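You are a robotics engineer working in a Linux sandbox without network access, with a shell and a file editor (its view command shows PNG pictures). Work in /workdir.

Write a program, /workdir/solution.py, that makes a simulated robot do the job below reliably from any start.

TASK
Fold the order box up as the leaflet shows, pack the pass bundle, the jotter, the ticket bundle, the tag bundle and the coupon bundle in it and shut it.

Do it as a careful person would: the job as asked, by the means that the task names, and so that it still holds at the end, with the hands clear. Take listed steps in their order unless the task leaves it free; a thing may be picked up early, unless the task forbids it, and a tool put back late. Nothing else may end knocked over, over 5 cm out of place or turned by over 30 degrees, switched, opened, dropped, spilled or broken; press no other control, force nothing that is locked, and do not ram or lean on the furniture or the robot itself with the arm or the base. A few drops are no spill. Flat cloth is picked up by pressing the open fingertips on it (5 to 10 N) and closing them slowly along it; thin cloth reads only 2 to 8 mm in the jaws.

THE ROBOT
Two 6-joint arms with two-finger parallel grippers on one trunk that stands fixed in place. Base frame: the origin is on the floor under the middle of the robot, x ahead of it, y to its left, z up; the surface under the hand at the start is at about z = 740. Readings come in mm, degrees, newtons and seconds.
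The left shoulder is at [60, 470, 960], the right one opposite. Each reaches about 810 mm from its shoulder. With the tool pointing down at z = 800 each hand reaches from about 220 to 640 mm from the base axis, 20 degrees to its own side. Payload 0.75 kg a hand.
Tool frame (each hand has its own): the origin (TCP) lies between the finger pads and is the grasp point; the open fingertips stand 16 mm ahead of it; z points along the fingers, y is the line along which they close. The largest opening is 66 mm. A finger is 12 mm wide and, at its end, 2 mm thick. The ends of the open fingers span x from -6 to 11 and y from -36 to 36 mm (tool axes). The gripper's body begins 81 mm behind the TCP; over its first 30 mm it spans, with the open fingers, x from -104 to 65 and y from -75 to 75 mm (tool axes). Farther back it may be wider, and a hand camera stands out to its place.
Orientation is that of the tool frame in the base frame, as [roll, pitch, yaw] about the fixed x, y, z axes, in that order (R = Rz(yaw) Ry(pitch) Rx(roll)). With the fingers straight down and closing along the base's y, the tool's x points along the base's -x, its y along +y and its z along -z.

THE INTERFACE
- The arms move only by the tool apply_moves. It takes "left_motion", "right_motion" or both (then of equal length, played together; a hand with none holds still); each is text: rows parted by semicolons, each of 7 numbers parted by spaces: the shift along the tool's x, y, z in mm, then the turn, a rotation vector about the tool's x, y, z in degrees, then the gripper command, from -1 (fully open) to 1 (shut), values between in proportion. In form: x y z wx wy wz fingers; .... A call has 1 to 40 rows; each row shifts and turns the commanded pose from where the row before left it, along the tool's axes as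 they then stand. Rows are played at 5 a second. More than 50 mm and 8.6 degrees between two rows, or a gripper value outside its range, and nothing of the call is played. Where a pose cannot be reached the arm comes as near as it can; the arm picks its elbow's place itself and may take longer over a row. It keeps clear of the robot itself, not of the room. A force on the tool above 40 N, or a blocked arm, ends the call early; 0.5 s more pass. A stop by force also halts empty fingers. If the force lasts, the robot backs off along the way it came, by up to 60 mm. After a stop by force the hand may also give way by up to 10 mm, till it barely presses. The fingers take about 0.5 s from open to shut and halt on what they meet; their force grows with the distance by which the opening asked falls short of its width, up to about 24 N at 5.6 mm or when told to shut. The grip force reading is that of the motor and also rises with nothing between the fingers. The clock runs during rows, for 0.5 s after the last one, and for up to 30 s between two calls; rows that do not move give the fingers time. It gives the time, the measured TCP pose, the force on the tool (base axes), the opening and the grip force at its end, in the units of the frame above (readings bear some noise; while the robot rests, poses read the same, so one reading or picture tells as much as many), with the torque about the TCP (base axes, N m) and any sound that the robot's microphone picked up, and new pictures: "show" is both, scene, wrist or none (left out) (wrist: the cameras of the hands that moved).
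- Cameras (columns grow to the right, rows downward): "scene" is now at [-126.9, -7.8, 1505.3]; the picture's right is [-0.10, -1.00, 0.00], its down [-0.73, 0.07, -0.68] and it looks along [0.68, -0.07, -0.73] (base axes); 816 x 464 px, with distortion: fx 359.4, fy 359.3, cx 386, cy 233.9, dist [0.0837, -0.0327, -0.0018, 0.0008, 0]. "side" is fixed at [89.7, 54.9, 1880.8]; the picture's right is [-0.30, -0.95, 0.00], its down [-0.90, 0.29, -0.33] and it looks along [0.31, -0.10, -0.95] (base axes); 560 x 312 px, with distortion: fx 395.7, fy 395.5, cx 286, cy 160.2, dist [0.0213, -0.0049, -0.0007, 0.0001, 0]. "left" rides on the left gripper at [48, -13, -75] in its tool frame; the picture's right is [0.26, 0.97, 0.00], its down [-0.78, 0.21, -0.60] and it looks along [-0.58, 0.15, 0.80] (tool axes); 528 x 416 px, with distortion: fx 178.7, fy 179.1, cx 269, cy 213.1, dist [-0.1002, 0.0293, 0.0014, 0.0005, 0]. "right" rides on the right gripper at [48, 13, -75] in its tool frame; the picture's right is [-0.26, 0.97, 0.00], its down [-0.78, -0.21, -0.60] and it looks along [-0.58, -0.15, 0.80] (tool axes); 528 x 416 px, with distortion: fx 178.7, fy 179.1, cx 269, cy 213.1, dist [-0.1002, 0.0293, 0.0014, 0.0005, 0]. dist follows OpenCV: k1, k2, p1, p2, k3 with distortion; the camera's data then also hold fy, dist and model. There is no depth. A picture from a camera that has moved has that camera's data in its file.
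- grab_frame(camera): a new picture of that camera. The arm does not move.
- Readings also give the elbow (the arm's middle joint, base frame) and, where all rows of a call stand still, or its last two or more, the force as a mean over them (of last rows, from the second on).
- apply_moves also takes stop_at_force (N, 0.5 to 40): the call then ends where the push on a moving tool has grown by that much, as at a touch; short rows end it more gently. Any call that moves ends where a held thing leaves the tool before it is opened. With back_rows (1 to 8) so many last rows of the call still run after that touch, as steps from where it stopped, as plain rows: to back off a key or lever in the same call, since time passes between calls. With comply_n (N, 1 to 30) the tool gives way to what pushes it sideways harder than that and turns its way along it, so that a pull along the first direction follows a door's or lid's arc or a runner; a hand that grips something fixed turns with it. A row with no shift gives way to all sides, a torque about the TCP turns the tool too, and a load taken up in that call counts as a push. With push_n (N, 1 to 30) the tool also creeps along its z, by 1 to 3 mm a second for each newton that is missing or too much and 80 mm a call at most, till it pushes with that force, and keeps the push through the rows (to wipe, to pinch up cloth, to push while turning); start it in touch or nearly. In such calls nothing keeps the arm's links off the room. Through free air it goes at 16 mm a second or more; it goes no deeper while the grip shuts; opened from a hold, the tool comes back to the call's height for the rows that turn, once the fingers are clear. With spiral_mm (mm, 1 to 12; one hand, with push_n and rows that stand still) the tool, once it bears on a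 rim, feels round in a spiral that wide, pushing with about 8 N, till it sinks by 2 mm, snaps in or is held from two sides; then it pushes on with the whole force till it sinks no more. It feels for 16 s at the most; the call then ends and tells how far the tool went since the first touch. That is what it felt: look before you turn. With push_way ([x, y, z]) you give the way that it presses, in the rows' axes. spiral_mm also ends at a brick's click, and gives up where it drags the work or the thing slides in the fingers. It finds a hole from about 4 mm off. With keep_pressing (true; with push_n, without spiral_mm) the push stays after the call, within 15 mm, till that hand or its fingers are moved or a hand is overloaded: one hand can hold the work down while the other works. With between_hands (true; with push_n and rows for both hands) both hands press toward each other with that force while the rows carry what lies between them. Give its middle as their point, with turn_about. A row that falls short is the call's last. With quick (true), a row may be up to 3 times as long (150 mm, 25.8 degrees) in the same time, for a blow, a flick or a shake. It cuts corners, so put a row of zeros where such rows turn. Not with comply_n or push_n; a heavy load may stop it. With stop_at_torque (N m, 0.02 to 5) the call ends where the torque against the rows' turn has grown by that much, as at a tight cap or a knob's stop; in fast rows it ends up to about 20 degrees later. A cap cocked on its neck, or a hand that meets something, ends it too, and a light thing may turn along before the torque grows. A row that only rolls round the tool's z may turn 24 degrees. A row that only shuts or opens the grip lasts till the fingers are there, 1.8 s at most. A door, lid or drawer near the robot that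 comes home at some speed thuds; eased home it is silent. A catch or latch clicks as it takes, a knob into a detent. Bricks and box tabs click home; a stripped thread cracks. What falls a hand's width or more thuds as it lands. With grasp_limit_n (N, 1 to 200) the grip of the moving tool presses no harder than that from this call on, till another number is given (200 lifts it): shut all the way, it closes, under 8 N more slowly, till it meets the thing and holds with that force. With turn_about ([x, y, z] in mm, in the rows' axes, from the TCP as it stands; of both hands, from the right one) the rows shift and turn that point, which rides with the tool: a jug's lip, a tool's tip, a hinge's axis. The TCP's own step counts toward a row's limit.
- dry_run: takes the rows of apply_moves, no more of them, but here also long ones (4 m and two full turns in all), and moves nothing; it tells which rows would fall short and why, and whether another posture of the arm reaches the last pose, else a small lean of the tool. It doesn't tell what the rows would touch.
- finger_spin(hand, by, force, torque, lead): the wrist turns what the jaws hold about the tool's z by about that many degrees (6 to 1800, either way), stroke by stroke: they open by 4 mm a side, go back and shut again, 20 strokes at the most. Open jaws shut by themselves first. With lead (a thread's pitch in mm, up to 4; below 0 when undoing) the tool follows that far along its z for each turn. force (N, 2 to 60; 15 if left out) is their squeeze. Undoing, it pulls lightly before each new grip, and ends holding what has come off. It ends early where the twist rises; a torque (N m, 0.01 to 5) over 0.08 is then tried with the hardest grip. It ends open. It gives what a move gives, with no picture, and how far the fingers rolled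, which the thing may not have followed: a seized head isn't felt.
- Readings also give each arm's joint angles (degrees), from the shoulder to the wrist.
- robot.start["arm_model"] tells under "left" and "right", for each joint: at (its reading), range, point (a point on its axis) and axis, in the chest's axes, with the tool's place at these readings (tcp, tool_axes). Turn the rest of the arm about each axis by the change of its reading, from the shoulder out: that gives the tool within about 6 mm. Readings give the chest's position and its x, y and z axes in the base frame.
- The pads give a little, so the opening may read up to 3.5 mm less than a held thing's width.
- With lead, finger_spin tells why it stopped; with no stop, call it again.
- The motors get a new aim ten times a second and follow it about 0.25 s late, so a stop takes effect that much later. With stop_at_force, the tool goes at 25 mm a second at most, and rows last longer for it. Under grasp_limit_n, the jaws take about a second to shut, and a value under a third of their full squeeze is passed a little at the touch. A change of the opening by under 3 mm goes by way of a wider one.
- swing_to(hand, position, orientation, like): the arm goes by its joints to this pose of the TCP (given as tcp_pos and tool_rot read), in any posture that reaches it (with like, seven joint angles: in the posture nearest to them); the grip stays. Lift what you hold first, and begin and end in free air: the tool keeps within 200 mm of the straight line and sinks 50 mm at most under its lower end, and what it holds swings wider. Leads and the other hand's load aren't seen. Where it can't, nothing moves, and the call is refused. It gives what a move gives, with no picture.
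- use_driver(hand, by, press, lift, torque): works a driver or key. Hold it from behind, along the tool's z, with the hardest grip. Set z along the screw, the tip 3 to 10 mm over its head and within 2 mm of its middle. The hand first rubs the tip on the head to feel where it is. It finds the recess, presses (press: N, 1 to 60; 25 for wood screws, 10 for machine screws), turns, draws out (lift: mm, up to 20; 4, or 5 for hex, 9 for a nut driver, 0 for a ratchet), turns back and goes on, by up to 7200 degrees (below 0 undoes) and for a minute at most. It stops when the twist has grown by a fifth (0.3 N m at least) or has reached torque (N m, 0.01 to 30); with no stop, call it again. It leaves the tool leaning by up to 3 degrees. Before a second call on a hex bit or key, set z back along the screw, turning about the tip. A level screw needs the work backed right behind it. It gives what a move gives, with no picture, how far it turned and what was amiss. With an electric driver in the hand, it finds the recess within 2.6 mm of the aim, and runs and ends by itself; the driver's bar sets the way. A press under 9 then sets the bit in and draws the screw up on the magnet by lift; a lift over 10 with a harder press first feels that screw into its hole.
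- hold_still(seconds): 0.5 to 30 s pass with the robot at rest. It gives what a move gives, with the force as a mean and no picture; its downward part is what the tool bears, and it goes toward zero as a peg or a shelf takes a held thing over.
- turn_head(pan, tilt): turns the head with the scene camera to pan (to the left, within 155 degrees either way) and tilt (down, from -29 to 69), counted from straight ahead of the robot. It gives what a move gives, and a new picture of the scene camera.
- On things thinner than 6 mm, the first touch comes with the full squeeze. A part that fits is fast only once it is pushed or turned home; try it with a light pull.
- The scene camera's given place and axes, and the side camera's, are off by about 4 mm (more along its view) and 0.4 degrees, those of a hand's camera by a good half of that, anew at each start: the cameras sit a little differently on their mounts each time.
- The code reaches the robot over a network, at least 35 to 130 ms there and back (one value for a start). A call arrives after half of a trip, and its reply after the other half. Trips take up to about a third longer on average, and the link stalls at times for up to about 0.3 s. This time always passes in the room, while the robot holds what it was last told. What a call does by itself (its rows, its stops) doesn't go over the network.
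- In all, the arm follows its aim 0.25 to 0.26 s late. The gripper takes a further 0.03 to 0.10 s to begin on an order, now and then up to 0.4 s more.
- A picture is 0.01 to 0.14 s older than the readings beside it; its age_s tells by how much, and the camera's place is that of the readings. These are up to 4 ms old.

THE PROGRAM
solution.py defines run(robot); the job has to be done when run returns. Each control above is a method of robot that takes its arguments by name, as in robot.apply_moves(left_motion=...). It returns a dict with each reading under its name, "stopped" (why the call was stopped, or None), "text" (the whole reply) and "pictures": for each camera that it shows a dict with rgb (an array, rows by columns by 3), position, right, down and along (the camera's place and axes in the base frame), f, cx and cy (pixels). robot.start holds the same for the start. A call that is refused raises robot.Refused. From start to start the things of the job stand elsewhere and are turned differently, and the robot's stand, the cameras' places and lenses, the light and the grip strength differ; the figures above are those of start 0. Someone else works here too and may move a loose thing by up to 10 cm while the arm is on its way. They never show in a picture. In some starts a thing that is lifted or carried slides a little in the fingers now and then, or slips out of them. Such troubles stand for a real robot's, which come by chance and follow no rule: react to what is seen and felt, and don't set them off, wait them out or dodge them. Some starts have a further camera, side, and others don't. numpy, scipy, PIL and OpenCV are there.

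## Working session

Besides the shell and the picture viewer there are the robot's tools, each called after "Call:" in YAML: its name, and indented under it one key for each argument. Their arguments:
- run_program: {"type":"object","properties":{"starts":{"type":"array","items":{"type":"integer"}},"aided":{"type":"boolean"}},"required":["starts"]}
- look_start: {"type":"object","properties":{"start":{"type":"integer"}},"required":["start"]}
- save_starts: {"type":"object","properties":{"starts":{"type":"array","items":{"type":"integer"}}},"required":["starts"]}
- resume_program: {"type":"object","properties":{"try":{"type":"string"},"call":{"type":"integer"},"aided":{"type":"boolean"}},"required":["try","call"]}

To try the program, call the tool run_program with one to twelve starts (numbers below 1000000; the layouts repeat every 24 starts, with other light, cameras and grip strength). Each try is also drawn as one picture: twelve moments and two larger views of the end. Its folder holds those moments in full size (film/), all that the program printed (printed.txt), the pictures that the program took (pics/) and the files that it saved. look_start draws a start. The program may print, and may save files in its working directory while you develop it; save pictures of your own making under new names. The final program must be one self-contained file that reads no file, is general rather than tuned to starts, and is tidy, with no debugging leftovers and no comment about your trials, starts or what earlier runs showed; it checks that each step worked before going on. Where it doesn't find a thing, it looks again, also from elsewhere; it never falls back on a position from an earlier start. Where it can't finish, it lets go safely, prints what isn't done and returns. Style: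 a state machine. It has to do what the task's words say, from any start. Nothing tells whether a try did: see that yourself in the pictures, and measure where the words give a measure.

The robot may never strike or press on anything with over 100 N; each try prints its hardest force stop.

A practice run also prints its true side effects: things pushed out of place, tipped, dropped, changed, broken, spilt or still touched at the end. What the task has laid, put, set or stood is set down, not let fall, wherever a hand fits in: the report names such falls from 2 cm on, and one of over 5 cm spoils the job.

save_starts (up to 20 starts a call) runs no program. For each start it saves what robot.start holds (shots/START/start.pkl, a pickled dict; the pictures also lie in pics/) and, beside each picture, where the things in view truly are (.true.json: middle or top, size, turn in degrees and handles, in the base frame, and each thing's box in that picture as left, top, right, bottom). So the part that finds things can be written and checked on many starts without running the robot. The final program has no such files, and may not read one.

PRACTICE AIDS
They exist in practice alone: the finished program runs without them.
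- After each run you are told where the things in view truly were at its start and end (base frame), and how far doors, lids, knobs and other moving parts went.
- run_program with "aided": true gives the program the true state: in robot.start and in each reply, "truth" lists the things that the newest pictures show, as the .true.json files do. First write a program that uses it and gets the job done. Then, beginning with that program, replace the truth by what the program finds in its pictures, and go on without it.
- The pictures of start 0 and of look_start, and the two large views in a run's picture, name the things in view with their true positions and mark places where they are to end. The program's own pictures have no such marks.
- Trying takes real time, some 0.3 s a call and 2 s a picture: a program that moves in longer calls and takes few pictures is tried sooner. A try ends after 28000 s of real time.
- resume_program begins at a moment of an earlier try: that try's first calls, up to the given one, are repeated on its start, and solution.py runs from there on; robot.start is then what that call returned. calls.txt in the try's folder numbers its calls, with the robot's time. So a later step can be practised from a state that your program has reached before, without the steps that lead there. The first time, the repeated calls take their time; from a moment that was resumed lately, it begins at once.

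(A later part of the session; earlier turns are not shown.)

```bash
cd /workdir && cat src/g_pack.py src/h_lid.py src/i_job.py
```

```text
# ------------------------------------------------------ handling the bundles

BERTHS = {      # x, y and yaw in the box's frame, and the height of what the bundle rests on
    "pass bundle": (39, 13, 90, CARD),
    "jotter": (39, 13, 90, CARD + BUNDLE_HEIGHT),
    "ticket bundle": (-42, 13, 90, CARD),
    "tag bundle": (-42, 13, 90, CARD + BUNDLE_HEIGHT),
    "coupon bundle": (-3, -61, 0, CARD),
}
TABLE_TILES = [vec(x, y) for x in (340, 600) for y in (-520, -260, 0, 260, 520)]
SURE = 0.4
CLEARANCE = 25.0
GRIP_HEIGHT = 2.5


class Bundle:
    """Where a bundle lies: x, y and yaw, and the height of what it rests on."""

    def __init__(self, name, place, floor=0.0):
        self.name, self.place, self.floor = name, place, floor
        self.length, self.width = BUNDLES[name][:2]

    def distance(self, points):
        """The least level distance of the points from the bundle."""
        local = abs((points[:, :2] - self.place[:2]) @ rz(self.place[2])[:2, :2]) - (self.length / 2, self.width / 2)
        return (np.linalg.norm(np.maximum(local, 0), axis=1) + np.minimum(local.max(1), 0)).min()

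    def points(self):
        grid = np.stack(np.meshgrid(*[np.linspace(-0.5, 0.5, 7)] * 2), -1).reshape(-1, 2) * (self.length, self.width)
        return self.place[:2] + grid @ rz(self.place[2])[:2, :2].T

    def grip(self, lean, flip, reverse, shift, tilt=0):
        """The open gripper astride the bundle."""
        along = rz(self.place[2] + reverse)
        height = TABLE + self.floor + GRIP_HEIGHT + 5 * np.sin(lean * RAD) + 0.2 * abs(tilt)
        point = vec(*self.place[:2], height) + along @ vec(shift + 5 * np.tan(lean * RAD), 0, 0)
        return at_tip(point, along @ rx(tilt) @ ry(-lean) @ DOWN @ rz(flip), min(self.width + 15, WIDEST))


def berth(rig, name):
    x, y, yaw, floor = BERTHS[name]
    return Bundle(name, vec(*box_point(rig, x, y, 0)[:2], rig.estimate.x[2] + yaw), floor)


def in_tray(rig, point):
    """How far the point lies inside the tray's walls (below zero: outside)."""
    local = abs((point[:2] - rig.estimate.x[:2]) @ box_axes(rig)[:2, :2]) - (SIDE_X, WALL_Y)
    return -np.linalg.norm(np.maximum(local, 0)) - min(local.max(), 0)


def floor_under(rig, name, place):
    """The height of what a bundle at this place rests on."""
    for other in rig.bundles.values():
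        if other.name != name and other.floor < BUNDLE_HEIGHT and other.distance(place[None]) < -3:
            return other.floor + BUNDLE_HEIGHT
    above = vec(*place[:2], TABLE + 300)
    return CARD if np.isfinite(card_depth(rig.estimate.frames(), above, -UP[None])[0]) else 0.0


def see_bundle(rig, view, name, centres, reach=132, floor=0.0, yaws=range(-180, 180, 12)):
    """The bundle as this view shows it near one of the centres, on the table or on the card; else None."""
    near_card = [centre for centre in centres if in_tray(rig, centre) > -300 - reach]
    found = [spot_bundle(rig.estimate, view, name, around, reach, yaws, floor=floor, ground=ground)
             for around, ground in ((centres, ON_TABLE), (near_card, ON_CARD)) if around]
    place, score = max(found, key=lambda pair: pair[1])
    rival = max(match_bundle(rig.estimate, view, other, place, 12, 3.0, place[2] + vec(0, 180), floor, ground)[1]
                for other in BUNDLES if other != name for ground in (ON_TABLE, ON_CARD))
    say("  see", name, view.camera, place, "%.2f rival %.2f" % (score, rival), [round(float(f[1]), 2) for f in found], errs(rig, name, place))
    return Bundle(name, place, floor_under(rig, name, place)) if score > max(SURE, rival) else None


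def find_bundles(rig, names):
    """Look for those of the bundles whose place is not known: from the head, then with the hands' cameras."""
    def search(view, centres):
        for name in names:
            if name not in rig.bundles:
                bundle = see_bundle(rig, view, name, centres)
                if bundle:
                    rig.bundles[name] = bundle
        return all(name in rig.bundles for name in names)

    if all(name in rig.bundles for name in names):
        return
    rest(rig)
    if search(rig.view("scene"), TABLE_TILES):
        return
    for hand, x, y in (("left", 430, 380), ("right", 430, -400), ("left", *rig.estimate.x[:2]),
                       ("right", 560, -330), ("left", 560, 300), ("right", 330, -220), ("left", 330, 250)):
        target = vec(x, y, TABLE)
        travel(rig, {hand: looking(hand, target, 300, 12, heading(hand, target)), OTHER[hand]: rest_pose(OTHER[hand])})
        if search(rig.view(hand), [target[:2] + corner for corner in product((-125, 125), repeat=2)]):
            return
    raise Trouble("the %s is nowhere to be seen" % next(name for name in names if name not in rig.bundles))


def transfers(rig, bundle, target):
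    """The best hand for taking the bundle to the target, with its score and its two grips."""
    others = [other for other in rig.bundles.values() if other.name != bundle.name and other.floor > bundle.floor - 8]
    ways = []
    for lean, flip, reverse, shift, tilt in product((0, 10, 20), (0, 180), (0, 180), (0, -15, 15), (0, -5, 5)):
        grip = bundle.grip(lean, flip, reverse, shift, tilt)
        tips = np.array([grip.tip(finger) for finger in (-1, 1)])
        crowding = max([11 - other.distance(tips) for other in others] + [0])
        cost = lean / 4 + abs(shift) / 4 + abs(tilt) + crowding
        ways += [(cost, [grip, target.grip(lean, flip, turned, shift)]) for turned in (0, 180)]
    best = {}
    for hand in HANDS:
        swivel = lambda poses: np.ptp([joint_angles(hand, p.position, p.axes)[5] for p in poses])
        options = [(cost + swivel(poses) / 100, poses) for cost, poses in ways
                   if min(reach_margin(hand, p.position, p.axes) for p in poses) > 2]
        best[hand] = ranked(rig, hand, options, 12)[0] if options else (-99, None)
    hand = max(HANDS, key=lambda hand: best[hand][0])
    say("  transfer", bundle.name, hand, round(best[hand][0]))
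    return (hand, *best[hand])


def draw_nearer(rig, bundle):
    """Press the fingertips on a bundle that lies where it cannot be gripped and draw it toward a better place."""
    hand = "left" if bundle.place[1] > 0 else "right"
    top = vec(*bundle.place[:2], TABLE + bundle.floor + BUNDLE_HEIGHT)
    toward = vec(400, 420 * SIDE_OF[hand], top[2]) - top
    things = np.vstack([card_spheres(rig.estimate.frames())[:, :2]]
                       + [other.points() for other in rig.bundles.values() if other.name != bundle.name])
    ways = []
    for swerve, length, lean in product((0, -25, 25, -50, 50), (70, 45), (0, 15, 30, 40, 50)):
        shift = rz(swerve) @ unit(toward) * length
        room = min(Bundle(bundle.name, bundle.place + shift * t).distance(things) for t in (0.5, 1))
        start = resting_on(top, leaning(heading(hand, top), lean), 14, 9)
        drag = start.force + 5 * unit(shift)
        cost = lean / 5 - shift @ unit(toward) / 10 - min(room, 15) / 2
        ways.append((cost, [start, start.but(force=drag), start.but(shift, force=drag)]))
    poses = choose(rig, {hand: ways})[hand]
    del rig.bundles[bundle.name]
    travel(rig, {hand: hover(poses[0], 20), OTHER[hand]: rest_pose(OTHER[hand])}, 100)
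    rig.move({hand: [hover(poses[0], 0), poses[0]]}, speed=4)
    rig.move({hand: poses[1:]}, speed=10)
    rig.move({hand: [hover(poses[-1], 0), hover(poses[-1], 30)]}, speed=10)
    rig.bundles[bundle.name] = Bundle(bundle.name, bundle.place + poses[-1].position - poses[0].position)


def take_bundle(rig, hand, bundle, grip):
    """Feel for the floor beside the bundle and close the fingers on it just above."""
    travel(rig, {hand: hover(grip, 25)}, 60)
    grip = grip.but(shortfall(rig, hand))
    rig.move({hand: [hover(grip, 6), hover(grip, -4)]}, speed=6)
    height = rig.now(hand).position[2] - grip.position[2] + GRIP_HEIGHT
    say("  touch %.1f" % height, rig.reply[hand + "_wrist_force"])
    if height > 9.5:
        raise Trouble("a finger came down on something beside the %s" % bundle.name)
    grip = hover(grip, height)
    rig.move({hand: [grip, grip, grip.but(gap=bundle.width - 9)]}, wait=2)
    if abs(rig.reply[hand + "_finger_gap"] - bundle.width + 1) > 3.5:
        raise Trouble("the fingers did not close on the %s" % bundle.name)
    rig.carried = hand, rig.goal(hand)


def carry_way(rig, hand, start, end):
    """Poses from one grip to the other: low over the table, and just over the walls of the tray."""
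    poses = []
    for pose in [start] + transit(hand, start, end, 20):
        clear = -in_tray(rig, pose.tip()) if rig.estimate.angle("front") > 45 else np.inf
        height = TABLE + GRIP_HEIGHT + np.interp(clear, (70, 110), (66, 28))
        poses.append(within_reach(hand, pose.but(UP * (height - pose.tip()[2]), gap=start.gap, force=(0, 0, 1))))
    return poses


def put_bundle(rig, hand, bundle, grip, target, leave):
    """Carry the bundle over, allow for how it then sits in the fingers, and set it down."""
    way = carry_way(rig, hand, rig.goal(hand), leave)
    low = max(sum(pose.tip()[2] < TABLE + 35 for pose in way), 1)
    rig.move({hand: way[:low]}, speed=25, carrying=True)
    now = rig.now(hand)
    middle = now.position + now.axes @ grip.axes.T @ (vec(*bundle.place[:2], TABLE + bundle.floor) - grip.position)
    lengthwise = unit(now.axes[:, 0] * (1, 1, 0))
    yaw = np.arctan2(lengthwise[1], lengthwise[0]) / RAD
    held = see_bundle(rig, rig.view(hand), bundle.name, [middle], 24, middle[2] - TABLE, (yaw, yaw + 180))
    slid = (held.place - middle)[:2] @ lengthwise[:2] if held else 0
    say("  slid %.1f" % slid)
    leave = leave.but(-slid * unit(leave.axes[:, 0] * (1, 1, 0)), gap=way[0].gap)
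    rig.move({hand: carry_way(rig, hand, way[low - 1], leave)}, speed=22, carrying=True)
    if in_tray(rig, target.place) > 0:
        confirm_box(rig)
    rig.move({hand: [hover(leave, 22), hover(leave, 9)]}, speed=22, carrying=True)
    leave = leave.but(shortfall(rig, hand))
    rig.move({hand: [hover(leave, 6), leave.but(force=(0, 0, -3))]}, speed=3)
    say("  down", rig.now(hand).position - leave.position)
    free = leave.but(gap=bundle.width + 6)
    rig.carried = None
    rig.move({hand: [free]}, wait=2)
    rig.move({hand: [hover(free, 20), hover(free, 55 - target.floor),
                     within_reach(hand, hover(free, 95 - target.floor).but(gap=WIDEST))]}, speed=15, wait=1)


def back_off(rig):
    """Set down whatever is held, open the fingers and take both hands up and away."""
    if rig.carried and rig.reply[rig.carried[0] + "_grip_force"] > 5 < rig.reply[rig.carried[0] + "_finger_gap"]:
        hand, grip = rig.carried
        rig.carried = None
        rig.move({hand: carry_way(rig, hand, rig.goal(hand), grip) + [grip.but(force=(0, 0, -3))]}, speed=10)
    rig.carried = None
    for hand in HANDS:
        pose = rig.goal(hand).but(force=(0, 0, 0))
        rig.move({hand: [pose, *[pose.but(gap=min(rig.now(hand).gap + 10, WIDEST))] * 2]})
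        rig.move({hand: [within_reach(hand, hover(rig.goal(hand), max(TABLE + 100 - pose.tip()[2], 0)))]}, speed=15)


def move_bundle(rig, name, target):
    """Take the bundle to the target and see where it has come to lie; or, if it has moved, only see that."""
    bundle = rig.bundles[name]
    hand, score, grips = transfers(rig, bundle, target)
    if score < -8:
        draw_nearer(rig, bundle)
        return
    del rig.bundles[name]
    travel(rig, {hand: within_reach(hand, hover(grips[0], 85)).but(gap=WIDEST), OTHER[hand]: rest_pose(OTHER[hand])}, 100)
    seen = see_bundle(rig, rig.view(hand), name, [bundle.place], floor=bundle.floor)
    if not seen:
        return
    taker, score, grips = transfers(rig, seen, target)
    if np.linalg.norm((seen.place - bundle.place)[:2]) < 25 and taker == hand and score >= -8:
        take_bundle(rig, hand, seen, grips[0])
        put_bundle(rig, hand, seen, grips[0], target, grips[1])
        seen = see_bundle(rig, rig.view(hand), name, [target.place], 40, target.floor)
    if seen:
        rig.bundles[name] = seen


def swept_by(rig, places):
    """Points of the table that the box covers on its way to these places."""
    way = [rig.estimate.x[PLACE]]
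    for place in places:
        way += slide_places(way[-1], place)
    return np.vstack([card_spheres(panel_frames(place, rig.estimate.x[ANGLES]))[:, :2] for place in way[::2] + way[-1:]])


def parking_place(rig, name, swept):
    """A place on the table, clear of the box's way and of the other bundles, where the bundle is easily taken again."""
    bundle = rig.bundles[name]
    others = np.vstack([other.points() for other in rig.bundles.values() if other.name != name])
    options = []
    for hand, ys in (("left", range(260, 521, 20)), ("right", range(-490, -199, 20))):
        for x, y, swivel in product(range(270, 591, 20), ys, (0, -45, 45, 90)):
            span = np.linalg.norm((x, y) - SHOULDER[hand][:2])
            cost = np.linalg.norm((x, y) - bundle.place[:2]) / 15 + max(span - 460, 260 - span, 0) / 5 + abs(swivel) / 15
            if (y > 0) == (bundle.place[1] > 0):
                options.append((cost, Bundle(name, vec(x, y, heading(hand, vec(x, y, 0)) + swivel))))
    best = np.inf, None
    for cost, place in sorted(options, key=lambda pair: pair[0]):
        if cost < best[0]:
            cost += 2 * (max(CLEARANCE + 15 - place.distance(swept), 0) + max(30 - place.distance(others), 0))
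            best = min(best, (cost, place), key=lambda pair: pair[0])
    say("  park", name, best[1].place, round(best[0]))
    return best[1]


def lid_point(rig, back, lid, x, along, depth):
    """A point of the lid at these crease angles: so far from its hinge and so far off its inner face."""
    hinge = vec(x, -WALL_Y, CARD / 2) + rx(-back) @ vec(0, LID_Y + WALL_Y, 0)
    return box_point(rig, *(hinge + rx(-back - lid) @ vec(0, -along, depth)))


def lid_lifts(rig, top=75):
    """Ways to take a wing between the fingers and lift the lid by it."""
    box = box_axes(rig)

    def way(side, flip, first, last):
        def pose(total, gap):
            tilt = first + (last - first) * total / top
            point = lid_point(rig, 0.6 * total, 0.4 * total, side * (WING_X - 1.5), 110, 28)
            axes = box @ rx(-tilt) @ pointing((flip, 0, 0))
            return Pose(point - axes @ vec(3, 0, 8), axes, gap)
        return [pose(0, 40), *[pose(total, 0) for total in np.linspace(0, top, 9)], pose(top / 2, 0), pose(top / 2, 30)]

    return [((top - last + first) / 3, way(side, flip, first, last)) for side in (NEAR, FAR) for flip in (1, -1)
            for first in (-25, -35) for last in (20, 30, 40)]


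def lid_pushes(rig, start):
    """Ways to get the fingertips behind the raised lid and push it over onto the box."""
    box = box_axes(rig)

    def way(swivel, last):
        poses = []
        for total in (start - 10, 45, 60, 75, 90, 105, 120, 135, 150, 160, 170, 175, 180):
            back = min(0.6 * total, 90)
            lean = np.interp(total, (75, 150), (50, last))
            axes = box @ leaning(90 - swivel * total / 180, lean)
            point = lid_point(rig, back, total - back, 0, np.interp(total, (45, 120), (150, 115)), -CARD / 2)
            poses.append(at_tip(point, axes, 50))
        return [poses[0].but(box @ vec(0, -45, 0))] + poses

    return [(last / 10, way(swivel, last)) for swivel in (0, 20, 35) for last in (10, 20, 30)]


def braces(rig):
    """Ways to stand the left hand's fingertips against the front wall from outside."""
    box = box_axes(rig)
    return [(lean / 10, [at_tip(box_point(rig, 0, WALL_Y + 7, 20), box @ leaning(-90, lean), 56)]) for lean in (30, 40, 50)]
# -------------------------------------------------------- the state machine

SIDES_PLACE, EARS_PLACE, PACKING_PLACE = vec(412, 35, 0), vec(395, 5, 0), vec(412, 28, 0)

# A stage has a place for the box, a test of what has been seen, and a step that is repeated till the test holds.
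Stage = namedtuple("Stage", "title place focus done step tries")


def fold_stage(title, name, place, focus=0):
    def step(rig):
        (fold_over if rig.estimate.angle(name) > FOLDS[name].raised else pinch_up)(rig, name)
    return Stage(title, place, focus, lambda rig: rig.estimate.angle(name) > FOLDS[name].folded, step, 8)


def ear_stage(title, name):
    return Stage(title, EARS_PLACE, 0, lambda rig: rig.estimate.angle(name) > 65, lambda rig: turn_ear(rig, name), 4)


def front_stage():
    def standing(rig):
        return rig.estimate.angle("front") > 80

    def step(rig):
        (seat_front if standing(rig) else roll_front)(rig)
    return Stage("lock the front wall", EARS_PLACE, 0, lambda rig: standing(rig) and rig.seatings > (rig.clicks < 2), step, 8)


def pack_stage(name):
    def done(rig):
        bundle, target = rig.bundles.get(name), berth(rig, name)
        if bundle and max(np.linalg.norm((bundle.place - target.place)[:2]), abs(wrap(bundle.place[2] - target.place[2], 180))) < 8:
            rig.packed.append(name)
        return name in rig.packed

    def step(rig):
        rig.bundles.update({packed: berth(rig, packed) for packed in rig.packed})
        find_bundles(rig, [name])
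        move_bundle(rig, name, berth(rig, name))
        return "decide"
    return Stage("pack the " + name, PACKING_PLACE, 0, done, step, 12)


STAGES = [
    fold_stage("raise the near side wall", ("side", NEAR), SIDES_PLACE),
    fold_stage("raise the far side wall", ("side", FAR), SIDES_PLACE),
    *[ear_stage("turn in ear %d" % number, name) for number, name in enumerate(EARS, 1)],
    fold_stage("crease the front wall's top", "top", EARS_PLACE),
    front_stage(),
    *[pack_stage(name) for name in BUNDLES],
    fold_stage("fold in the near wing", ("wing", NEAR), PACKING_PLACE, -120),
    fold_stage("fold in the far wing", ("wing", FAR), PACKING_PLACE, -120),
    fold_stage("fold in the lid's flap", "flap", PACKING_PLACE, -120),
]


class Job:
    """Each state is a method that gives the name of the next state; trouble leads to "recover"."""

    def __init__(self, rig):
        self.rig = rig
        self.stages = list(STAGES)
        self.calibrated = False
        self.tries = Counter()
        self.trouble = None

    def run(self, state="survey"):
        while state != "end":
            try:
                state = getattr(self, state)()
            except (Trouble, self.rig.robot.Refused) as trouble:
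                say("  TROUBLE", self.rig.robot.n, state, trouble)
                self.trouble = trouble
                state = "recover" if self.may_try("recover", 8) else "give_up"

    def may_try(self, what, limit):
        self.tries[what] += 1
        return self.tries[what] <= limit

    def survey(self):
        for hand in HANDS:
            self.rig.swing(hand, rest_pose(hand))
        search_box(self.rig)
        calibrate(self.rig)
        self.calibrated = True
        mark(self.rig, "cal", len(self.stages))
        return "decide"

    def decide(self):
        while self.stages and self.stages[0].done(self.rig):
            mark(self.rig, self.stages[0].title, len(self.stages) - 1)
            del self.stages[0]
            self.tries.clear()
        if not self.stages:
            return "finish"
        self.rig.focus = self.stages[0].focus
        off = abs(self.stages[0].place - self.rig.estimate.x[PLACE])
        return "clear" if (off > (14, 16, 5)).any() else "work"

    def clear(self):
        """Put a bundle that lies in the box's way aside."""
        rig = self.rig
        loose = [name for name in BUNDLES if name not in rig.packed]
        find_bundles(rig, loose)
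        swept = swept_by(rig, [stage.place for stage in self.stages])
        in_way = [name for name in loose if rig.bundles[name].distance(swept) < CLEARANCE]
        if not in_way:
            return "slide"
        if not self.may_try("clear", 20):
            return "give_up"
        move_bundle(rig, in_way[0], parking_place(rig, in_way[0], swept))
        return "clear"

    def slide(self):
        if not self.may_try("slide", 6):
            return "give_up"
        slide_box(self.rig, self.stages[0].place)
        return "inspect"

    def work(self):
        stage = self.stages[0]
        if not self.may_try("work", stage.tries):
            return "give_up"
        return stage.step(self.rig) or "inspect"

    def inspect(self):
        inspect(self.rig)
        return "decide"

    def recover(self):
        back_off(self.rig)
        return "inspect" if self.calibrated else "survey"

    def finish(self):
        rest(self.rig)
        return "end"

    def give_up(self):
        print("Not done:", "; ".join(stage.title for stage in self.stages), "| last trouble:", self.trouble)
        say("GIVE UP")
        for way_out in (back_off, rest):
            try:
                way_out(self.rig)
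            except (Trouble, self.rig.robot.Refused) as trouble:
                print("The hands could not be taken clear:", trouble)
        return "end"


def run(robot):
    Job(Rig(robot)).run()
```

```bash
cd /workdir && cat src/c_wbundles.py; cat dev/b.py dev/full.py dev/harness.py dev/s.sh dev/o.sh dev/l.py dev/m.py dev/sub.py; cat dev/e20.py
```

```text
# ----------------------------------------------------- seeing the bundles
# Colours are differences from the table's, on the scales of log_colours().

BUNDLE_HEIGHT = 16.0
BUNDLES = {
    "pass bundle": (89, 51, (-0.28, 0.02, -0.05, 0.12)),
    "jotter": (89, 51, (0.04, 0.02, 0.13, 0.2)),
    "ticket bundle": (90, 45, (0.13, -0.36, -0.02, 0.12)),
    "tag bundle": (80, 45, (0.46, 0.52, 0.02, 0.12)),
    "coupon bundle": (80, 40, (0.03, 0.44, -0.08, 0.12)),
}
BAND_COLOUR = (0.46, 0.22, -0.07, 0.03)
ON_TABLE = (0, 0, -0.03, 0.07), (1, 1, 1, 0.8)            # the ground's colour, and the scales' weights
ON_CARD = (0.5, 0.14, -0.45, 0), (1, 1, 0.35, 0)


def log_colours(rgb, cell):
    """Warmth, greenness, lightness and fine print; a colour cast only adds a constant to them."""
    r, g, b = np.moveaxis(np.log(rgb + 10), -1, 0)
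    light = (r + g + b) / 3
    size = 2 * int(5 / cell) + 1
    strokes = cv2.morphologyEx(light, cv2.MORPH_BLACKHAT, np.ones((size, size), np.uint8))
    return np.stack([r - b, 1.2 * (2 * g - r - b), 0.8 * (light + strokes),
                     cv2.GaussianBlur(np.minimum(3 * strokes, 0.5), (0, 0), 4 / cell)])


def bundle_regions(name, offsets, cell, parallax):
    """Soft masks of the ground round a bundle, its top, its band and the sides that show, in its own axes."""
    length, width, _ = BUNDLES[name]

    def patch(middle, *half):
        return np.clip((half - abs(offsets - middle)) / cell + 0.5, 0, 1).prod(-1)

    top, band = patch(0, length / 2, width / 2), patch((0.277 * length, 0), 0.1 * length, width / 2)
    whole, around = (np.max([patch(t * parallax, length / 2 + rim, width / 2 + rim) for t in (0, 0.5, 1)], 0)
                     for rim in (0, 10))
    return np.float32([around - whole, top - band, band, whole - top])


def match_bundle(estimate, view, name, centre, reach, cell, yaws, floor=0.0, ground=ON_TABLE):
    """The place (x, y, yaw) within reach of the centre where the bundle matches best, and how well (0 to 1)."""
    eye = estimate.camera(view)[0]
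    parallax = (eye[:2] - centre[:2]) * min(BUNDLE_HEIGHT / (eye[2] - TABLE - floor), 0.2)
    pad = int((68 + np.linalg.norm(parallax)) / cell)
    xs, ys = (c + cell * np.arange(-int(reach / cell) - pad, int(reach / cell) + pad + 1) for c in centre[:2])
    rgb, seen = top_view(estimate, view, TABLE + floor + BUNDLE_HEIGHT, xs, ys)
    seen &= cv2.blur(rgb.mean(2), (3, 3)) > 0.18 * np.percentile(view.light, 75)
    colours = log_colours(rgb, cell) * seen * np.reshape(ground[1], (4, 1, 1))
    shape = [next_fast_len(n) for n in seen.shape]
    layers = rfft2(np.float32([seen, (colours**2).sum(0), *colours]), shape)
    colour = BUNDLES[name][2]
    palette = np.float32([ground[0], colour, BAND_COLOUR, (*colour[:2], colour[2] - 0.3, 0.15)]) * np.float32(ground[1])
    expected = palette[1:3] - palette[0]
    offsets = np.stack(np.meshgrid(*[cell * np.arange(pad, -pad - 1, -1)] * 2, indexing="ij"), -1)
    best = vec(*centre[:2], 0), 0.0
    for yaw in yaws:
        own = rz(yaw)[:2, :2]
        regions = bundle_regions(name, offsets @ own, cell, parallax @ own)
        sums = irfft2(rfft2(regions, shape)[:, None] * layers, shape)[..., 2 * pad:len(xs), 2 * pad:len(ys)]
        counts, count = sums[:, 0], sums[:, 0].sum(0) + 1
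        shown, drawn = sums[:, 2:].sum(0), np.tensordot(palette.T, counts, 1)
        shared = np.tensordot(palette, sums[:, 2:], 2) - (shown * drawn).sum(0) / count
        spread = sums[:, 1].sum(0) + np.tensordot((palette**2).sum(1), counts, 1) - (shown**2 + drawn**2).sum(0) / count
        means = sums[:3, 2:] / (counts[:3, None] + 1)
        steps = means[1:] - means[0]
        likeness = np.tensordot(expected, steps, 2) / np.sqrt((expected**2).sum() * (steps**2).sum((0, 1)) + 1e-6)
        visible = np.min(counts[:3] / regions[:3].sum((1, 2))[:, None, None], 0)
        scores = 2 * shared / (spread + 0.1) * np.maximum(likeness, 0)**4 * np.clip(visible / 0.45, 0, 1)
        i, j = np.unravel_index(scores.argmax(), scores.shape)
        if scores[i, j] > best[1]:
            best = vec(xs[i + pad], ys[j + pad], yaw), scores[i, j]
    return best


def spot_bundle(estimate, view, name, centres, reach, yaws, **where):
    """Search coarsely round each of the centres, then finely."""
    place, _ = max((match_bundle(estimate, view, name, centre, reach, 4.0, yaws, **where) for centre in centres),
                   key=lambda found: found[1])
    return match_bundle(estimate, view, name, place, 7, 1.0, place[2] + np.arange(-12, 13, 2), **where)


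#!/usr/bin/env python3
"b.py EXP.py [run markname]"
import sys,glob,os,base64; sys.path.insert(0,'/workdir/dev')
from v import *
res=None
if len(sys.argv)>2:
    d=rundir(sys.argv[2]); ms=[]
    with open(d+'/marks.pkl','rb') as f:
        while True:
            try: ms.append(pickle.load(f))
            except EOFError: break
    m=[m for m in ms if m['name']==sys.argv[3] or str(m['n'])==sys.argv[3]][-1]; res=base64.b64encode(pickle.dumps(m)).decode(); print('resume',os.path.basename(d),m['n'])
src=''.join(open(f).read() for f in sorted(glob.glob('/workdir/src/[a-y]_*.py')))+'RESUME=%r\n'%(res,)+open('/workdir/dev/harness.py').read()+open('/workdir/dev/'+sys.argv[1]).read()
compile(src,'solution.py','exec')
open('/workdir/solution.py','w').write(src)
def experiment(g,st):
    job=Job(g)
    if st: job.stages=job.stages[len(job.stages)-st['memo']-EXTRA:]; job.calibrated=True
    job.run('decide' if st else 'survey')
EXTRA=0
import builtins, pickle, base64, traceback
np.set_printoptions(precision=1,suppress=True,linewidth=200)
def say(*a):
    with open('out.txt','a') as f: builtins.print(*a,file=f)
VERBOSE=False
SHORT={'front':'F','top':'T','inner':'I','back':'B','lid':'L','flap':'P',('side',-1):'Sn',('side',1):'Sf',('wing',-1):'Wn',('wing',1):'Wf',('ear',-1,1):'Enf',('ear',1,1):'Eff',('ear',-1,-1):'Enb',('ear',1,-1):'Efb'}
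TSHORT={'front wall':'F','wall top':'T','inner wall':'I','back wall':'B','lid':'L','lid flap':'P','right side':'Sn','left side':'Sf','right lid wing':'Wn','left lid wing':'Wf','right front ear':'Enf','left front ear':'Eff','right back ear':'Enb','left back ear':'Efb'}
def describe(E): return '(%.0f %.0f %.1f) '%tuple(E.x[:3])+' '.join('%s%.0f'%(k,E.angle(n)) for n,k in SHORT.items() if abs(E.angle(n))>1.5)
def true_state(g,only=None):
    th=g.robot.truth; b=th.get('order box')
    if not th: return ''
    return '|| '+(('(%.0f %.0f %.0f%s) '%(*b['centre'][:2],wrap(b['yaw']+180),' tilt%d'%b['tilt'] if b['tilt'] else '')) if b else '')+' '.join('%s%.0f'%(k,th['order box '+n]['now']) for n,k in TSHORT.items() if 'order box '+n in th and abs(th['order box '+n]['now'])>1.5)
class Logged:
    def __init__(s,robot): s.r=robot; s.start=robot.start; s.Refused=robot.Refused; s.n=0; s.rig=None; s.last=robot.start; s.truth={}
    def __getattr__(s,name):
        fn=getattr(s.r,name)
        def call(**kw):
            r=fn(**kw); s.n+=1
            if 'left_tcp_pos' in r: s.last=r
            d={k:v for k,v in {**s.last,**r}.items() if k!='pictures'}; d['n']=s.n; d['cams']={}; d['call']=name
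            for c,p in (r.get('pictures') or {}).items():
                cv2.imwrite('c%03d_%s.png'%(s.n,c),p['rgb'][...,::-1]); d['cams'][c]={k:v for k,v in p.items() if k!='rgb'}
            g=s.rig; d['x']=g.estimate.x.copy()
            if d['cams']: d['cov']=g.estimate.cov.astype(np.float32)
            d['goal']={h:a.goal and vars(a.goal) for h,a in g.arms.items()}; d['cmd']={h:a.command for h,a in g.arms.items()}
            with open('log.pkl','ab') as f: pickle.dump(d,f)
            extra=[l[:200] for l in r['text'].split('\n') if not l.startswith(('stops so far','t:','left_','right_','chest','head','left joints','right joints','stopped'))]
            if name!='grab_frame' and (VERBOSE or r['stopped'] or extra):
              for h in HANDS:
                if h+'_motion' in kw or kw.get('hand')==h:
                    p,R,_=g.estimate.arm(h,joint_angles(h,*read_pose(r,h))); go=g.arms[h].goal; B=rz(g.estimate.x[2]); o=vec(*g.estimate.x[:2],TABLE)
                    if go: say(s.n,'t%.0f'%r['t'],h[0],'tip',(p+R@tip_offset(0,0)-o)@B,'err',(p-go.position)@B,'%.1f'%np.linalg.norm(rotvec(R@go.axes.T)),'F',np.array(r[h+'_wrist_force'])@B,'gap',r[h+'_finger_gap'],r[h+'_grip_force'],(r['stopped'] or '')[:70],extra or '')
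            if r.get('pictures') and 'truth' in r:
                t=r['truth']; th={x['name']:x for x in (t['things'] if isinstance(t,dict) else t)}; s.truth.update(th); b=th.get('order box')
            return r
        return call
def mark(g,name,memo=None):
    st=dict(n=g.robot.n,name=name,x=g.estimate.x,cov=g.estimate.cov,memo=memo,packed=list(g.packed),focus=g.focus,bundles={n:vars(b) for n,b in g.bundles.items()},reply={k:v for k,v in g.reply.items() if k!='pictures'},arms={h:dict(goal=a.goal and vars(a.goal),command=a.command,strain=a.strain,drag=a.drag) for h,a in g.arms.items()})
    with open('marks.pkl','ab') as f: pickle.dump(st,f)
    say('== MARK',name,'call',g.robot.n,'t',g.reply['t'],describe(g.estimate),true_state(g))
def restore(g):
    st=pickle.loads(base64.b64decode(RESUME)); g.robot.n=st['n']; g.estimate.x=st['x']; g.estimate.cov=st['cov']; g.reply=g.robot.last=st['reply']
    for h,a in st['arms'].items():
        vars(g.arms[h]).update(a); g.arms[h].goal=a['goal'] and Pose(**a['goal'])
    for n,b in st.get('bundles',{}).items(): g.bundles[n]=Bundle(n,b['place'],b['floor'])
    g.packed=st.get('packed',[]); g.focus=st.get('focus',0)
    for a in g.arms.values(): a.adrift=False
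    return st
def run(robot):
    L=Logged(robot); g=Rig(L); L.rig=g
    st=restore(g) if RESUME else None
    try: experiment(g,st)
    except Exception: say(traceback.format_exc()[-900:])
def clearance(pl,pr):
    S=[]
    for p in (pl,pr):
        l=np.vstack([hand_spheres(p.gap),(50,0,-80,26)]); S.append(np.c_[p.position+l[:,:3]@p.axes.T,l[:,3]])
    return (np.linalg.norm(S[0][:,None,:3]-S[1][None,:,:3],axis=2)-S[0][:,3:]-S[1][:,3]).min()
def probe(g,cams=('scene','left','right'),tag=''):
    if 'truth' not in g.robot.start: return
    g.robot.truth.clear()
    for c in cams: g.view(c)
    say('   PROBE',tag,g.robot.n,true_state(g))
def errs(g,name,place):
    t=g.robot.truth.get(name)
    if not t: return ''
    return 'off %s %.0f z%.0f tilt %s'%((place[:2]-t['centre'][:2])@rz(t['yaw'])[:2,:2],wrap(place[2]-t['yaw']),t['centre'][2]-748,t['tilt'])
#!/bin/bash
# s.sh RUN [grep pattern] : outputs of all starts of a run
for d in $(ls -d /workdir/runs/$1_*); do echo "#### $d"; grep -E "${2:-.}" $d/out.txt | cut -c1-${3:-200}; done
#!/bin/bash
d=$(ls -d /workdir/runs/* | tail -1); [ -n "$1" ] && d=$(ls -d /workdir/runs/$1* | head -1); echo $d; cut -c1-250 $d/out.txt
#!/usr/bin/env python3
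"l.py RUN from to : logged calls in the box frame"
import sys,glob,pickle
exec(''.join(open(f).read() for f in sorted(glob.glob('/workdir/src/[a-e]_*.py'))))
np.set_printoptions(precision=1,suppress=True,linewidth=200)
d0=sorted(glob.glob('/workdir/runs/%03d_*%s'%(int(sys.argv[1].split(':')[0]),(sys.argv[1].split(':')+[''])[1])))[0]
f=open(d0+'/log.pkl','rb'); E=Estimate(); last={}
while True:
    try: d=pickle.load(f)
    except EOFError: break
    show=int(sys.argv[2])<=d['n']<=int(sys.argv[3]); E.x=d['x']; B=rz(E.x[2]); o=vec(*E.x[:2],TABLE)
    if d['cams'] and show:
        t=d.get('truth'); th={x['name']:x for x in (t['things'] if isinstance(t,dict) else t)} if t else {}; b=th.get('order box')
        print(d['n'],list(d['cams']),b and (b['centre'],wrap(b['yaw']+180),b['tilt']),{n[10:].replace('right','near').replace('left','far'):x['now'] for n,x in th.items() if 'now' in x and abs(x['now'])>0.3 and abs(x['now']-89.5)>1})
    for h in HANDS:
        go=d['goal'][h]
        if go and show and not d['cams'] and (h not in last or abs(last[h]['position']-go['position']).max()+abs(last[h]['gap']-go['gap'])+abs(last[h]['force']-go['force']).max()>0):
            p,R,_=E.arm(h,joint_angles(h,*read_pose(d,h)))
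            print(d['n'],'t%.0f'%d['t'],h[0],'tip',(p+R@tip_offset(0,0)-o)@B,'err',(p-go['position'])@B,'z',R[:,2]@B,'F',np.array(d[h+'_wrist_force'])@B,'gap',d[h+'_finger_gap'],'/%.0f'%go['gap'],d[h+'_grip_force'],(d['stopped'] or '')[:60],' '.join(l for l in d['text'].split('\n') if 'heard' in l))
        last[h]=go
#!/usr/bin/env python3
"""m.py RUN name1 name2 ... : montage; scene pics are cropped"""
import sys,glob,os
from PIL import Image, ImageDraw
run=sys.argv[1]
d=sorted(glob.glob(f'/workdir/runs/{int(run):03d}_*'))[0] if run.isdigit() else run
crop=(230,130,610,400); ims=[]; cols=3; S=(528,416)
for n in sorted(sys.argv[2:],key=lambda a:"=" not in a):
    if n.startswith('crop='): crop=tuple(map(int,n[5:].split(','))); continue
    if n.startswith('cols='): cols=int(n[5:]); continue
    if n.startswith('size='): S=tuple(map(int,n[5:].split(','))); continue
    k=n.rstrip('slrd'); 
    for ch in n[len(k):]:
        cam={'s':'scene','l':'left','r':'right','d':'side'}[ch]
        f=(glob.glob(f'{d}/**/c{int(k):03d}_{cam}.png',recursive=True)+['none'])[0]
        if not os.path.exists(f): print('no',f); continue
        im=Image.open(f).convert('RGB')
        if cam=='scene': im=im.crop(crop)
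        elif cam in('left','right'): im=im.rotate(180)
        im=im.resize(S,Image.LANCZOS).point(lambda v:int(255*(v/255)**0.8))
        ImageDraw.Draw(im).text((3,3),f'{k} {cam}',fill=(255,0,0)); ims.append(im)
W=Image.new('RGB',(S[0]*min(cols,len(ims)),S[1]*((len(ims)+cols-1)//cols)))
for i,im in enumerate(ims): W.paste(im,(i%cols*S[0],i//cols*S[1]))
W.save('/workdir/pics/m.png')
def sub(f,a,b):
    f='/workdir/'+f; s=open(f).read(); assert a in s,(f,a); open(f,'w').write(s.replace(a,b))
def between(f,a,b,new):
    f='/workdir/'+f; s=open(f).read(); i=s.index(a); j=s.index(b,i+1) if b else len(s); open(f,'w').write(s[:i]+new+s[j:])
VERBOSE=False
def pack(g):
    slide_box(g,vec(412,28,0),spots=((0,50),(0,-200)))
    find_bundles(g,list(BUNDLES))
    for n in BUNDLES: move_bundle(g,n,berth)
    stand_back(g); look(g,'scene',*HANDS); mark(g,'packed')
def wings(g):
    for name,al,w,L in ((('wing',NEAR),-250,43.4,165),(('wing',FAR),-250,43.4,165),('flap',0,43.3,174)):
        pinch_up(g,'right',name,al,w); stand_back(g,-120); look(g,'scene','right')
        fold_over(g,'right',name,al,w,L,158,[(0,0,-160),(2,0,-150),(4,0,-125)])
        stand_back(g,-120); look(g,'scene',*HANDS)
    mark(g,'wings')
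def stack_holds(g):
    ways=[]
    point=box_point(g,39,22,CARD+2*BUNDLE_HEIGHT)
    for lean in (30,38,45):
        for sw in (0,-20,-40):
            ways.append((abs(lean-38)/5+abs(sw)/30,[resting_on(point,leaning(heading('left',point)+sw,lean),20,10)]))
    return ways
def shut(g):
    global VERBOSE
    E=g.estimate
    ways=choose(g,{'right':lid_lifts(g),'left':stack_holds(g)}); P=ways['right']
    travel(g,{'right':P[0].but(-P[0].axes[:,2]*40),'left':hover(ways['left'][0],30)})
    take_places(g,{'left':ways['left']},True)
    g.move({'right':P[:1]},speed=10); g.move({'right':P[1:2]},wait=2)
    g.move({'right':P[2:10]},speed=10,wait=20)
    g.move({'right':P[6:9][::-1]+P[10:11]},speed=10); g.move({'right':P[-1:]},wait=1)
    g.move({'right':[P[-1].but(-P[-1].axes[:,2]*50)]}); probe(g,tag='lifted')
    E.suppose('back',10,1); E.suppose('lid',9,1); mark(g,'lifted')
    VERBOSE=True
    P=choose(g,{'right':lid_pushes(g,20)})['right']; B=choose(g,{'left':braces(g)})['left'][0]
    travel(g,{'right':P[0]},170)
    g.move({'right':P[1:2]},speed=10)
    g.move({'right':P[2:7]},speed=10); probe(g,tag='105')
    H=g.goal('left'); g.move({'left':[hover(H,0),hover(H,40),hover(B,55).but((0,15,0)),B.but((0,15,0)),B]},speed=15); probe(g,tag='braced'); mark(g,'braced',[vars(p) for p in P])
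    for k,t in ((7,120),(8,135),(9,150),(10,160),(11,170),(12,175),(13,180)):
        g.move({'right':P[k:k+1]},speed=6); probe(g,tag=t)
    g.move({'right':[P[-1].but(force=(0,0,-10))]},wait=25); probe(g,tag='pressed'); mark(g,'pressed')
    g.move({'right':[hover(P[-1],0),hover(P[-1],60)]},speed=5,wait=10); probe(g,tag='free')
    mark(g,'shut')
def experiment(g,st):
    pack(g); wings(g); shut(g)
```

```bash
cd /workdir && ls runs | tail -12; ls pics | head -50; ls runs/047_start3* 2>/dev/null | head -20; dev/s.sh 047 "MARK|TROUBLE|PROBE|clicks|seat|GIVE" 220 | head -120
```

```text
039_start2
040_start2
041_start2
042_start2
043_start2
044_start2
045_start2
046_start2
047_start10
047_start15
047_start19
047_start3
a.png
all0.png
all1.png
b.png
l0.png
l13.png
l2.png
l4.png
m.png
c004_scene.png
c007_left.png
c010_left.png
c013_left.png
c016_left.png
c019_left.png
c023_right.png
c026_right.png
c029_right.png
c032_right.png
c035_right.png
c038_scene.png
c040_right.png
c045_right.png
c051_right.png
c053_scene.png
c059_scene.png
c060_left.png
c061_right.png
c063_scene.png
#### /workdir/runs/047_start10
== MARK cal call 36 t 54.8 (426 63 -24.7)  || (430 64 -25) 
   PROBE peak 133 || (405 35 -2) Sn144 Enf-21 Enb-21
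== MARK raise the near side wall call 139 t 226.2 (401 34 -2.1) Sn85 Enf-8 Enb-8 || (406 34 -2) Sn85 Enf-8 Enb-8
   PROBE peak 155 || (400 36 1) Sn85 Sf138 Eff-7 Enb-8 Efb-7
== MARK raise the far side wall call 161 t 271.7 (396 36 0.9) Sn85 Sf83 Enf-8 Eff-2 Enb-8 || (400 36 1) Sn85 Sf138 Enf-8 Enb-8 Efb-7
== MARK turn in ear 1 call 184 t 315.6 (397 5 0.6) Sn85 Sf83 Enf80 Eff-2 Enb-8 || (401 5 1) Sn85 Sf138 Enf84 Enb-8
== MARK turn in ear 2 call 197 t 342.7 (397 4 0.3) Sn85 Sf83 Enf78 Eff87 Enb-8 || (401 4 0) Sn85 Sf81 Enf84 Eff84 Enb-8
== MARK turn in ear 3 call 210 t 376.4 (398 3 0.3) Sn85 Sf83 Enf76 Eff87 Enb80 || (402 3 0) Sn85 Sf81 Enf84 Eff84 Enb82
== MARK turn in ear 4 call 223 t 404.4 (398 2 0.1) Sn85 Sf83 Enf75 Eff87 Enb79 Efb84 || (402 3 0) Sn85 Sf82 Enf84 Eff84 Enb82 Efb84
   PROBE peak 238 || (403 2 0) F8 T15 I66 Sn85 Enf84 Eff84 Enb82 Efb84
== MARK crease the front wall's top call 244 t 437.7 (399 2 -0.0) T31 Sn85 Sf84 Enf72 Eff87 Enb77 Efb84 || (403 2 0) T4 I31 Sn85 Enf84 Eff84 Enb82 Efb84
  TROUBLE 249 work stopped in row 17 (left hand): the force on the tool passed its limit at 40 N (the readings are from after the stop); the commanded pose is now the measured one
  TROUBLE 263 clear a finger came down on something beside the coupon bundle
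  TROUBLE 277 clear a finger came down on something beside the coupon bundle
  TROUBLE 291 clear a finger came down on something beside the coupon bundle
  TROUBLE 305 clear a finger came down on something beside the coupon bundle
  TROUBLE 319 clear a finger came down on something beside the coupon bundle
  TROUBLE 333 clear a finger came down on something beside the coupon bundle
  TROUBLE 347 clear a finger came down on something beside the coupon bundle
  TROUBLE 361 clear a finger came down on something beside the coupon bundle
GIVE UP
#### /workdir/runs/047_start15
== MARK cal call 36 t 54.6 (461 73 5.2)  || (465 72 5) 
   PROBE peak 77 || (424 39 3) Sn144 Enf-17 Enb-18
== MARK raise the near side wall call 83 t 149.3 (420 40 3.0) Sn85 Enf-5 Enb-5 || (424 39 3) Sn85 Enf-5 Enb-5
   PROBE peak 99 || (420 41 5) Sn85 Sf6 Enf-5 Enb-5
   PROBE peak 121 || (411 36 3) Sn85 Sf6 Enf-5 Enb-5
   PROBE peak 133 || (407 38 5) Sn85 Sf6 Enf-5 Enb-5
   PROBE peak 155 || (406 38 4) Sn84 Sf138 Eff-6 Enb-5 Efb-6
== MARK raise the far side wall call 161 t 316.8 (403 39 4.2) Sn85 Sf83 Enf-5 Eff-2 Enb-5 || (407 39 4) Sn84 Sf138 Enf-5 Enb-5 Efb-6
== MARK turn in ear 1 call 184 t 358.3 (397 9 1.1) Sn85 Sf83 Enf79 Eff-2 Enb-5 || (401 8 1) Sn84 Sf138 Enf84 Enb-5
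== MARK turn in ear 2 call 197 t 385.6 (398 9 0.9) Sn85 Sf83 Enf77 Eff86 Enb-5 || (402 8 1) Sn85 Sf81 Enf84 Eff84 Enb-5
== MARK turn in ear 3 call 210 t 416.5 (399 10 1.1) Sn85 Sf83 Enf74 Eff86 Enb81 || (402 9 1) Sn85 Sf81 Enf84 Eff84 Enb81
== MARK turn in ear 4 call 223 t 444.7 (399 11 1.2) Sn85 Sf83 Enf72 Eff86 Enb80 Efb84 || (402 10 1) Sn85 Sf81 Enf84 Eff84 Enb81 Efb84
   PROBE peak 238 || (404 9 1) F9 T64 I11 Sn85 Enf84 Eff84 Enb81 Efb84
== MARK crease the front wall's top call 244 t 478.5 (400 11 0.9) T31 Sn85 Sf83 Enf68 Eff86 Enb76 Efb84 || (403 10 1) T30 Sn85 Enf84 Eff84 Enb81 Efb84
  TROUBLE 249 work stopped in row 17 (left hand): the force on the tool passed its limit at 40 N (the readings are from after the stop); the commanded pose is now the measured one
   PROBE rolled 275 || (401 -43 2) F97 T52 I2 Sf72 Enf118 Eff118 Enb82 Efb85
   PROBE squeezed 277 || (401 -44 2) F77 T42 I6 Sf73 Enf86 Eff85 Enb82 Efb86
  clicks 0
  TROUBLE 294 clear a finger came down on something beside the ticket bundle
  TROUBLE 308 clear a finger came down on something beside the ticket bundle
  TROUBLE 322 clear a finger came down on something beside the ticket bundle
  TROUBLE 336 clear a finger came down on something beside the ticket bundle
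  TROUBLE 350 clear a finger came down on something beside the ticket bundle
  TROUBLE 364 clear a finger came down on something beside the ticket bundle
  TROUBLE 378 clear a finger came down on something beside the ticket bundle
  TROUBLE 392 clear a finger came down on something beside the ticket bundle
GIVE UP
#### /workdir/runs/047_start19
== MARK cal call 36 t 54.2 (329 -67 14.6)  || (332 -69 15) 
   PROBE peak 90 || (405 26 5) Sn146 Enf-27 Enb-27
== MARK raise the near side wall call 96 t 163.6 (402 27 4.2) Sn87 Enf-11 Enb-11 || (405 26 5) Sn86 Enf-12 Enb-12
   PROBE peak 112 || (401 28 7) Sn86 Sf140 Eff-11 Enb-12 Efb-11
== MARK raise the far side wall call 118 t 209.2 (397 29 6.5) Sn87 Sf84 Enf-11 Enb-11 || (401 28 7) Sn86 Sf140 Enf-12 Enb-12 Efb-11
== MARK turn in ear 1 call 141 t 252.9 (397 7 1.4) Sn87 Sf84 Enf80 Enb-11 || (400 6 2) Sn86 Sf140 Enf83 Enb-12
== MARK turn in ear 2 call 154 t 279.9 (397 6 1.2) Sn87 Sf84 Enf78 Eff84 Enb-11 || (400 5 2) Sn86 Sf82 Enf83 Eff81 Enb-12
== MARK turn in ear 3 call 167 t 313.1 (398 5 1.0) Sn87 Sf84 Enf76 Eff84 Enb81 || (402 4 2) Sn86 Sf82 Enf83 Eff81 Enb81
== MARK turn in ear 4 call 180 t 340.6 (399 4 1.1) Sn87 Sf84 Enf74 Eff84 Enb79 Efb84 || (402 4 2) Sn87 Sf83 Enf83 Eff81 Enb81 Efb85
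   PROBE peak 195 || (403 4 1) F7 T64 I11 Sn87 Enf83 Eff81 Enb81 Efb84
== MARK crease the front wall's top call 201 t 372.9 (400 4 0.9) T31 Sn87 Sf84 Enf71 Eff84 Enb75 Efb84 || (403 4 1) T30 Sn87 Enf83 Eff81 Enb81 Efb84
  TROUBLE 206 work stopped in row 18 (left hand): the force on the tool passed its limit at 40 N (the readings are from after the stop); the commanded pose is now the measured one
   PROBE rolled 232 || (407 -82 4) F56 T30 Sf68 Enf87 Eff84 Enb80 Efb84
   PROBE squeezed 234 || (407 -82 4) F51 T30 Sn70 Sf68 Eff84 Enb80 Efb84
  clicks 0
  TROUBLE 247 slide the left hand has no room
  TROUBLE 255 slide the left hand has no room
  TROUBLE 263 slide the left hand has no room
  TROUBLE 271 slide the left hand has no room
  TROUBLE 279 slide the left hand has no room
GIVE UP
#### /workdir/runs/047_start3
== MARK cal call 36 t 55.6 (463 58 -8.0)  || (467 58 -8) 
   PROBE peak 77 || (430 40 -1) Sn142 Enf-17 Enb-17
== MARK raise the near side wall call 83 t 146.5 (425 40 -0.8) Sn84 Enf-4 Enb-4 || (430 39 -1) Sn84 Enf-5 Enb-5
   PROBE peak 99 || (426 41 1) Sn84 Sf141 Eff-13 Enb-5 Efb-13
== MARK raise the far side wall call 105 t 198.1 (422 42 1.0) Sn84 Sf85 Enf-4 Eff-2 Enb-4 || (427 42 1) Sn84 Sf141 Enf-5 Eff-13 Enb-5
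== MARK turn in ear 1 call 128 t 240.5 (397 8 0.8) Sn84 Sf85 Enf80 Eff-2 Enb-4 || (402 8 1) Sn84 Sf141 Enf84 Enb-5
== MARK turn in ear 2 call 141 t 268.0 (397 8 0.7) Sn84 Sf85 Enf79 Eff86 Enb-4 || (402 8 1) Sn84 Sf83 Enf84 Eff84 Enb-5
== MARK turn in ear 3 call 154 t 299.4 (397 8 0.7) Sn84 Sf85 Enf77 Eff86 Enb81 || (402 8 1) Sn84 Sf83 Enf84 Eff84 Enb82
== MARK turn in ear 4 call 167 t 328.0 (397 9 1.0) Sn84 Sf85 Enf76 Eff86 Enb78 Efb85 || (402 9 1) Sn84 Sf83 Enf84 Eff84 Enb82 Efb85
   PROBE peak 182 || (402 9 1) F5 T68 I13 Sn84 Enf84 Eff84 Enb82 Efb85
== MARK crease the front wall's top call 188 t 361.9 (397 10 0.6) T35 Sn84 Sf86 Enf73 Eff86 Enb74 Efb85 || (402 10 1) T33 I3 Sn84 Enf84 Eff84 Enb82 Efb85
   PROBE rolled 194 || (403 8 0) F88 T60 I88 Enf89 Eff89 Enb82 Efb84
   PROBE squeezed 196 || (403 8 0) F90 T66 I114 Enf90 Eff90 Enb82 Efb84
  clicks 0
   PROBE rolled 209 || (414 9 -1) F60 T49 I71 Enf121 Eff116 Enb81 Efb84
  TROUBLE 210 work stopped in row 2 (left hand): the force on the tool passed its limit at 40 N (the readings are from after the stop); the commanded pose is now the measured one
   PROBE rolled 236 || (392 -55 0) F25 T34 I62 Sf82 Enf85 Eff84 Enb90 Efb123
   PROBE squeezed 238 || (393 -54 -1) F26 T52 I33 Sf80 Enf85 Eff84 Enb82 Efb121
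  clicks 0
  TROUBLE 256 clear the fingers did not close on the ticket bundle
  TROUBLE 270 clear a finger came down on something beside the tag bundle
  TROUBLE 284 clear a finger came down on something beside the tag bundle
  TROUBLE 298 clear a finger came down on something beside the tag bundle
  TROUBLE 312 clear a finger came down on something beside the tag bundle
  TROUBLE 326 clear a finger came down on something beside the tag bundle
  TROUBLE 340 clear a finger came down on something beside the tag bundle
  TROUBLE 354 clear a finger came down on something beside the tag bundle
GIVE UP
```

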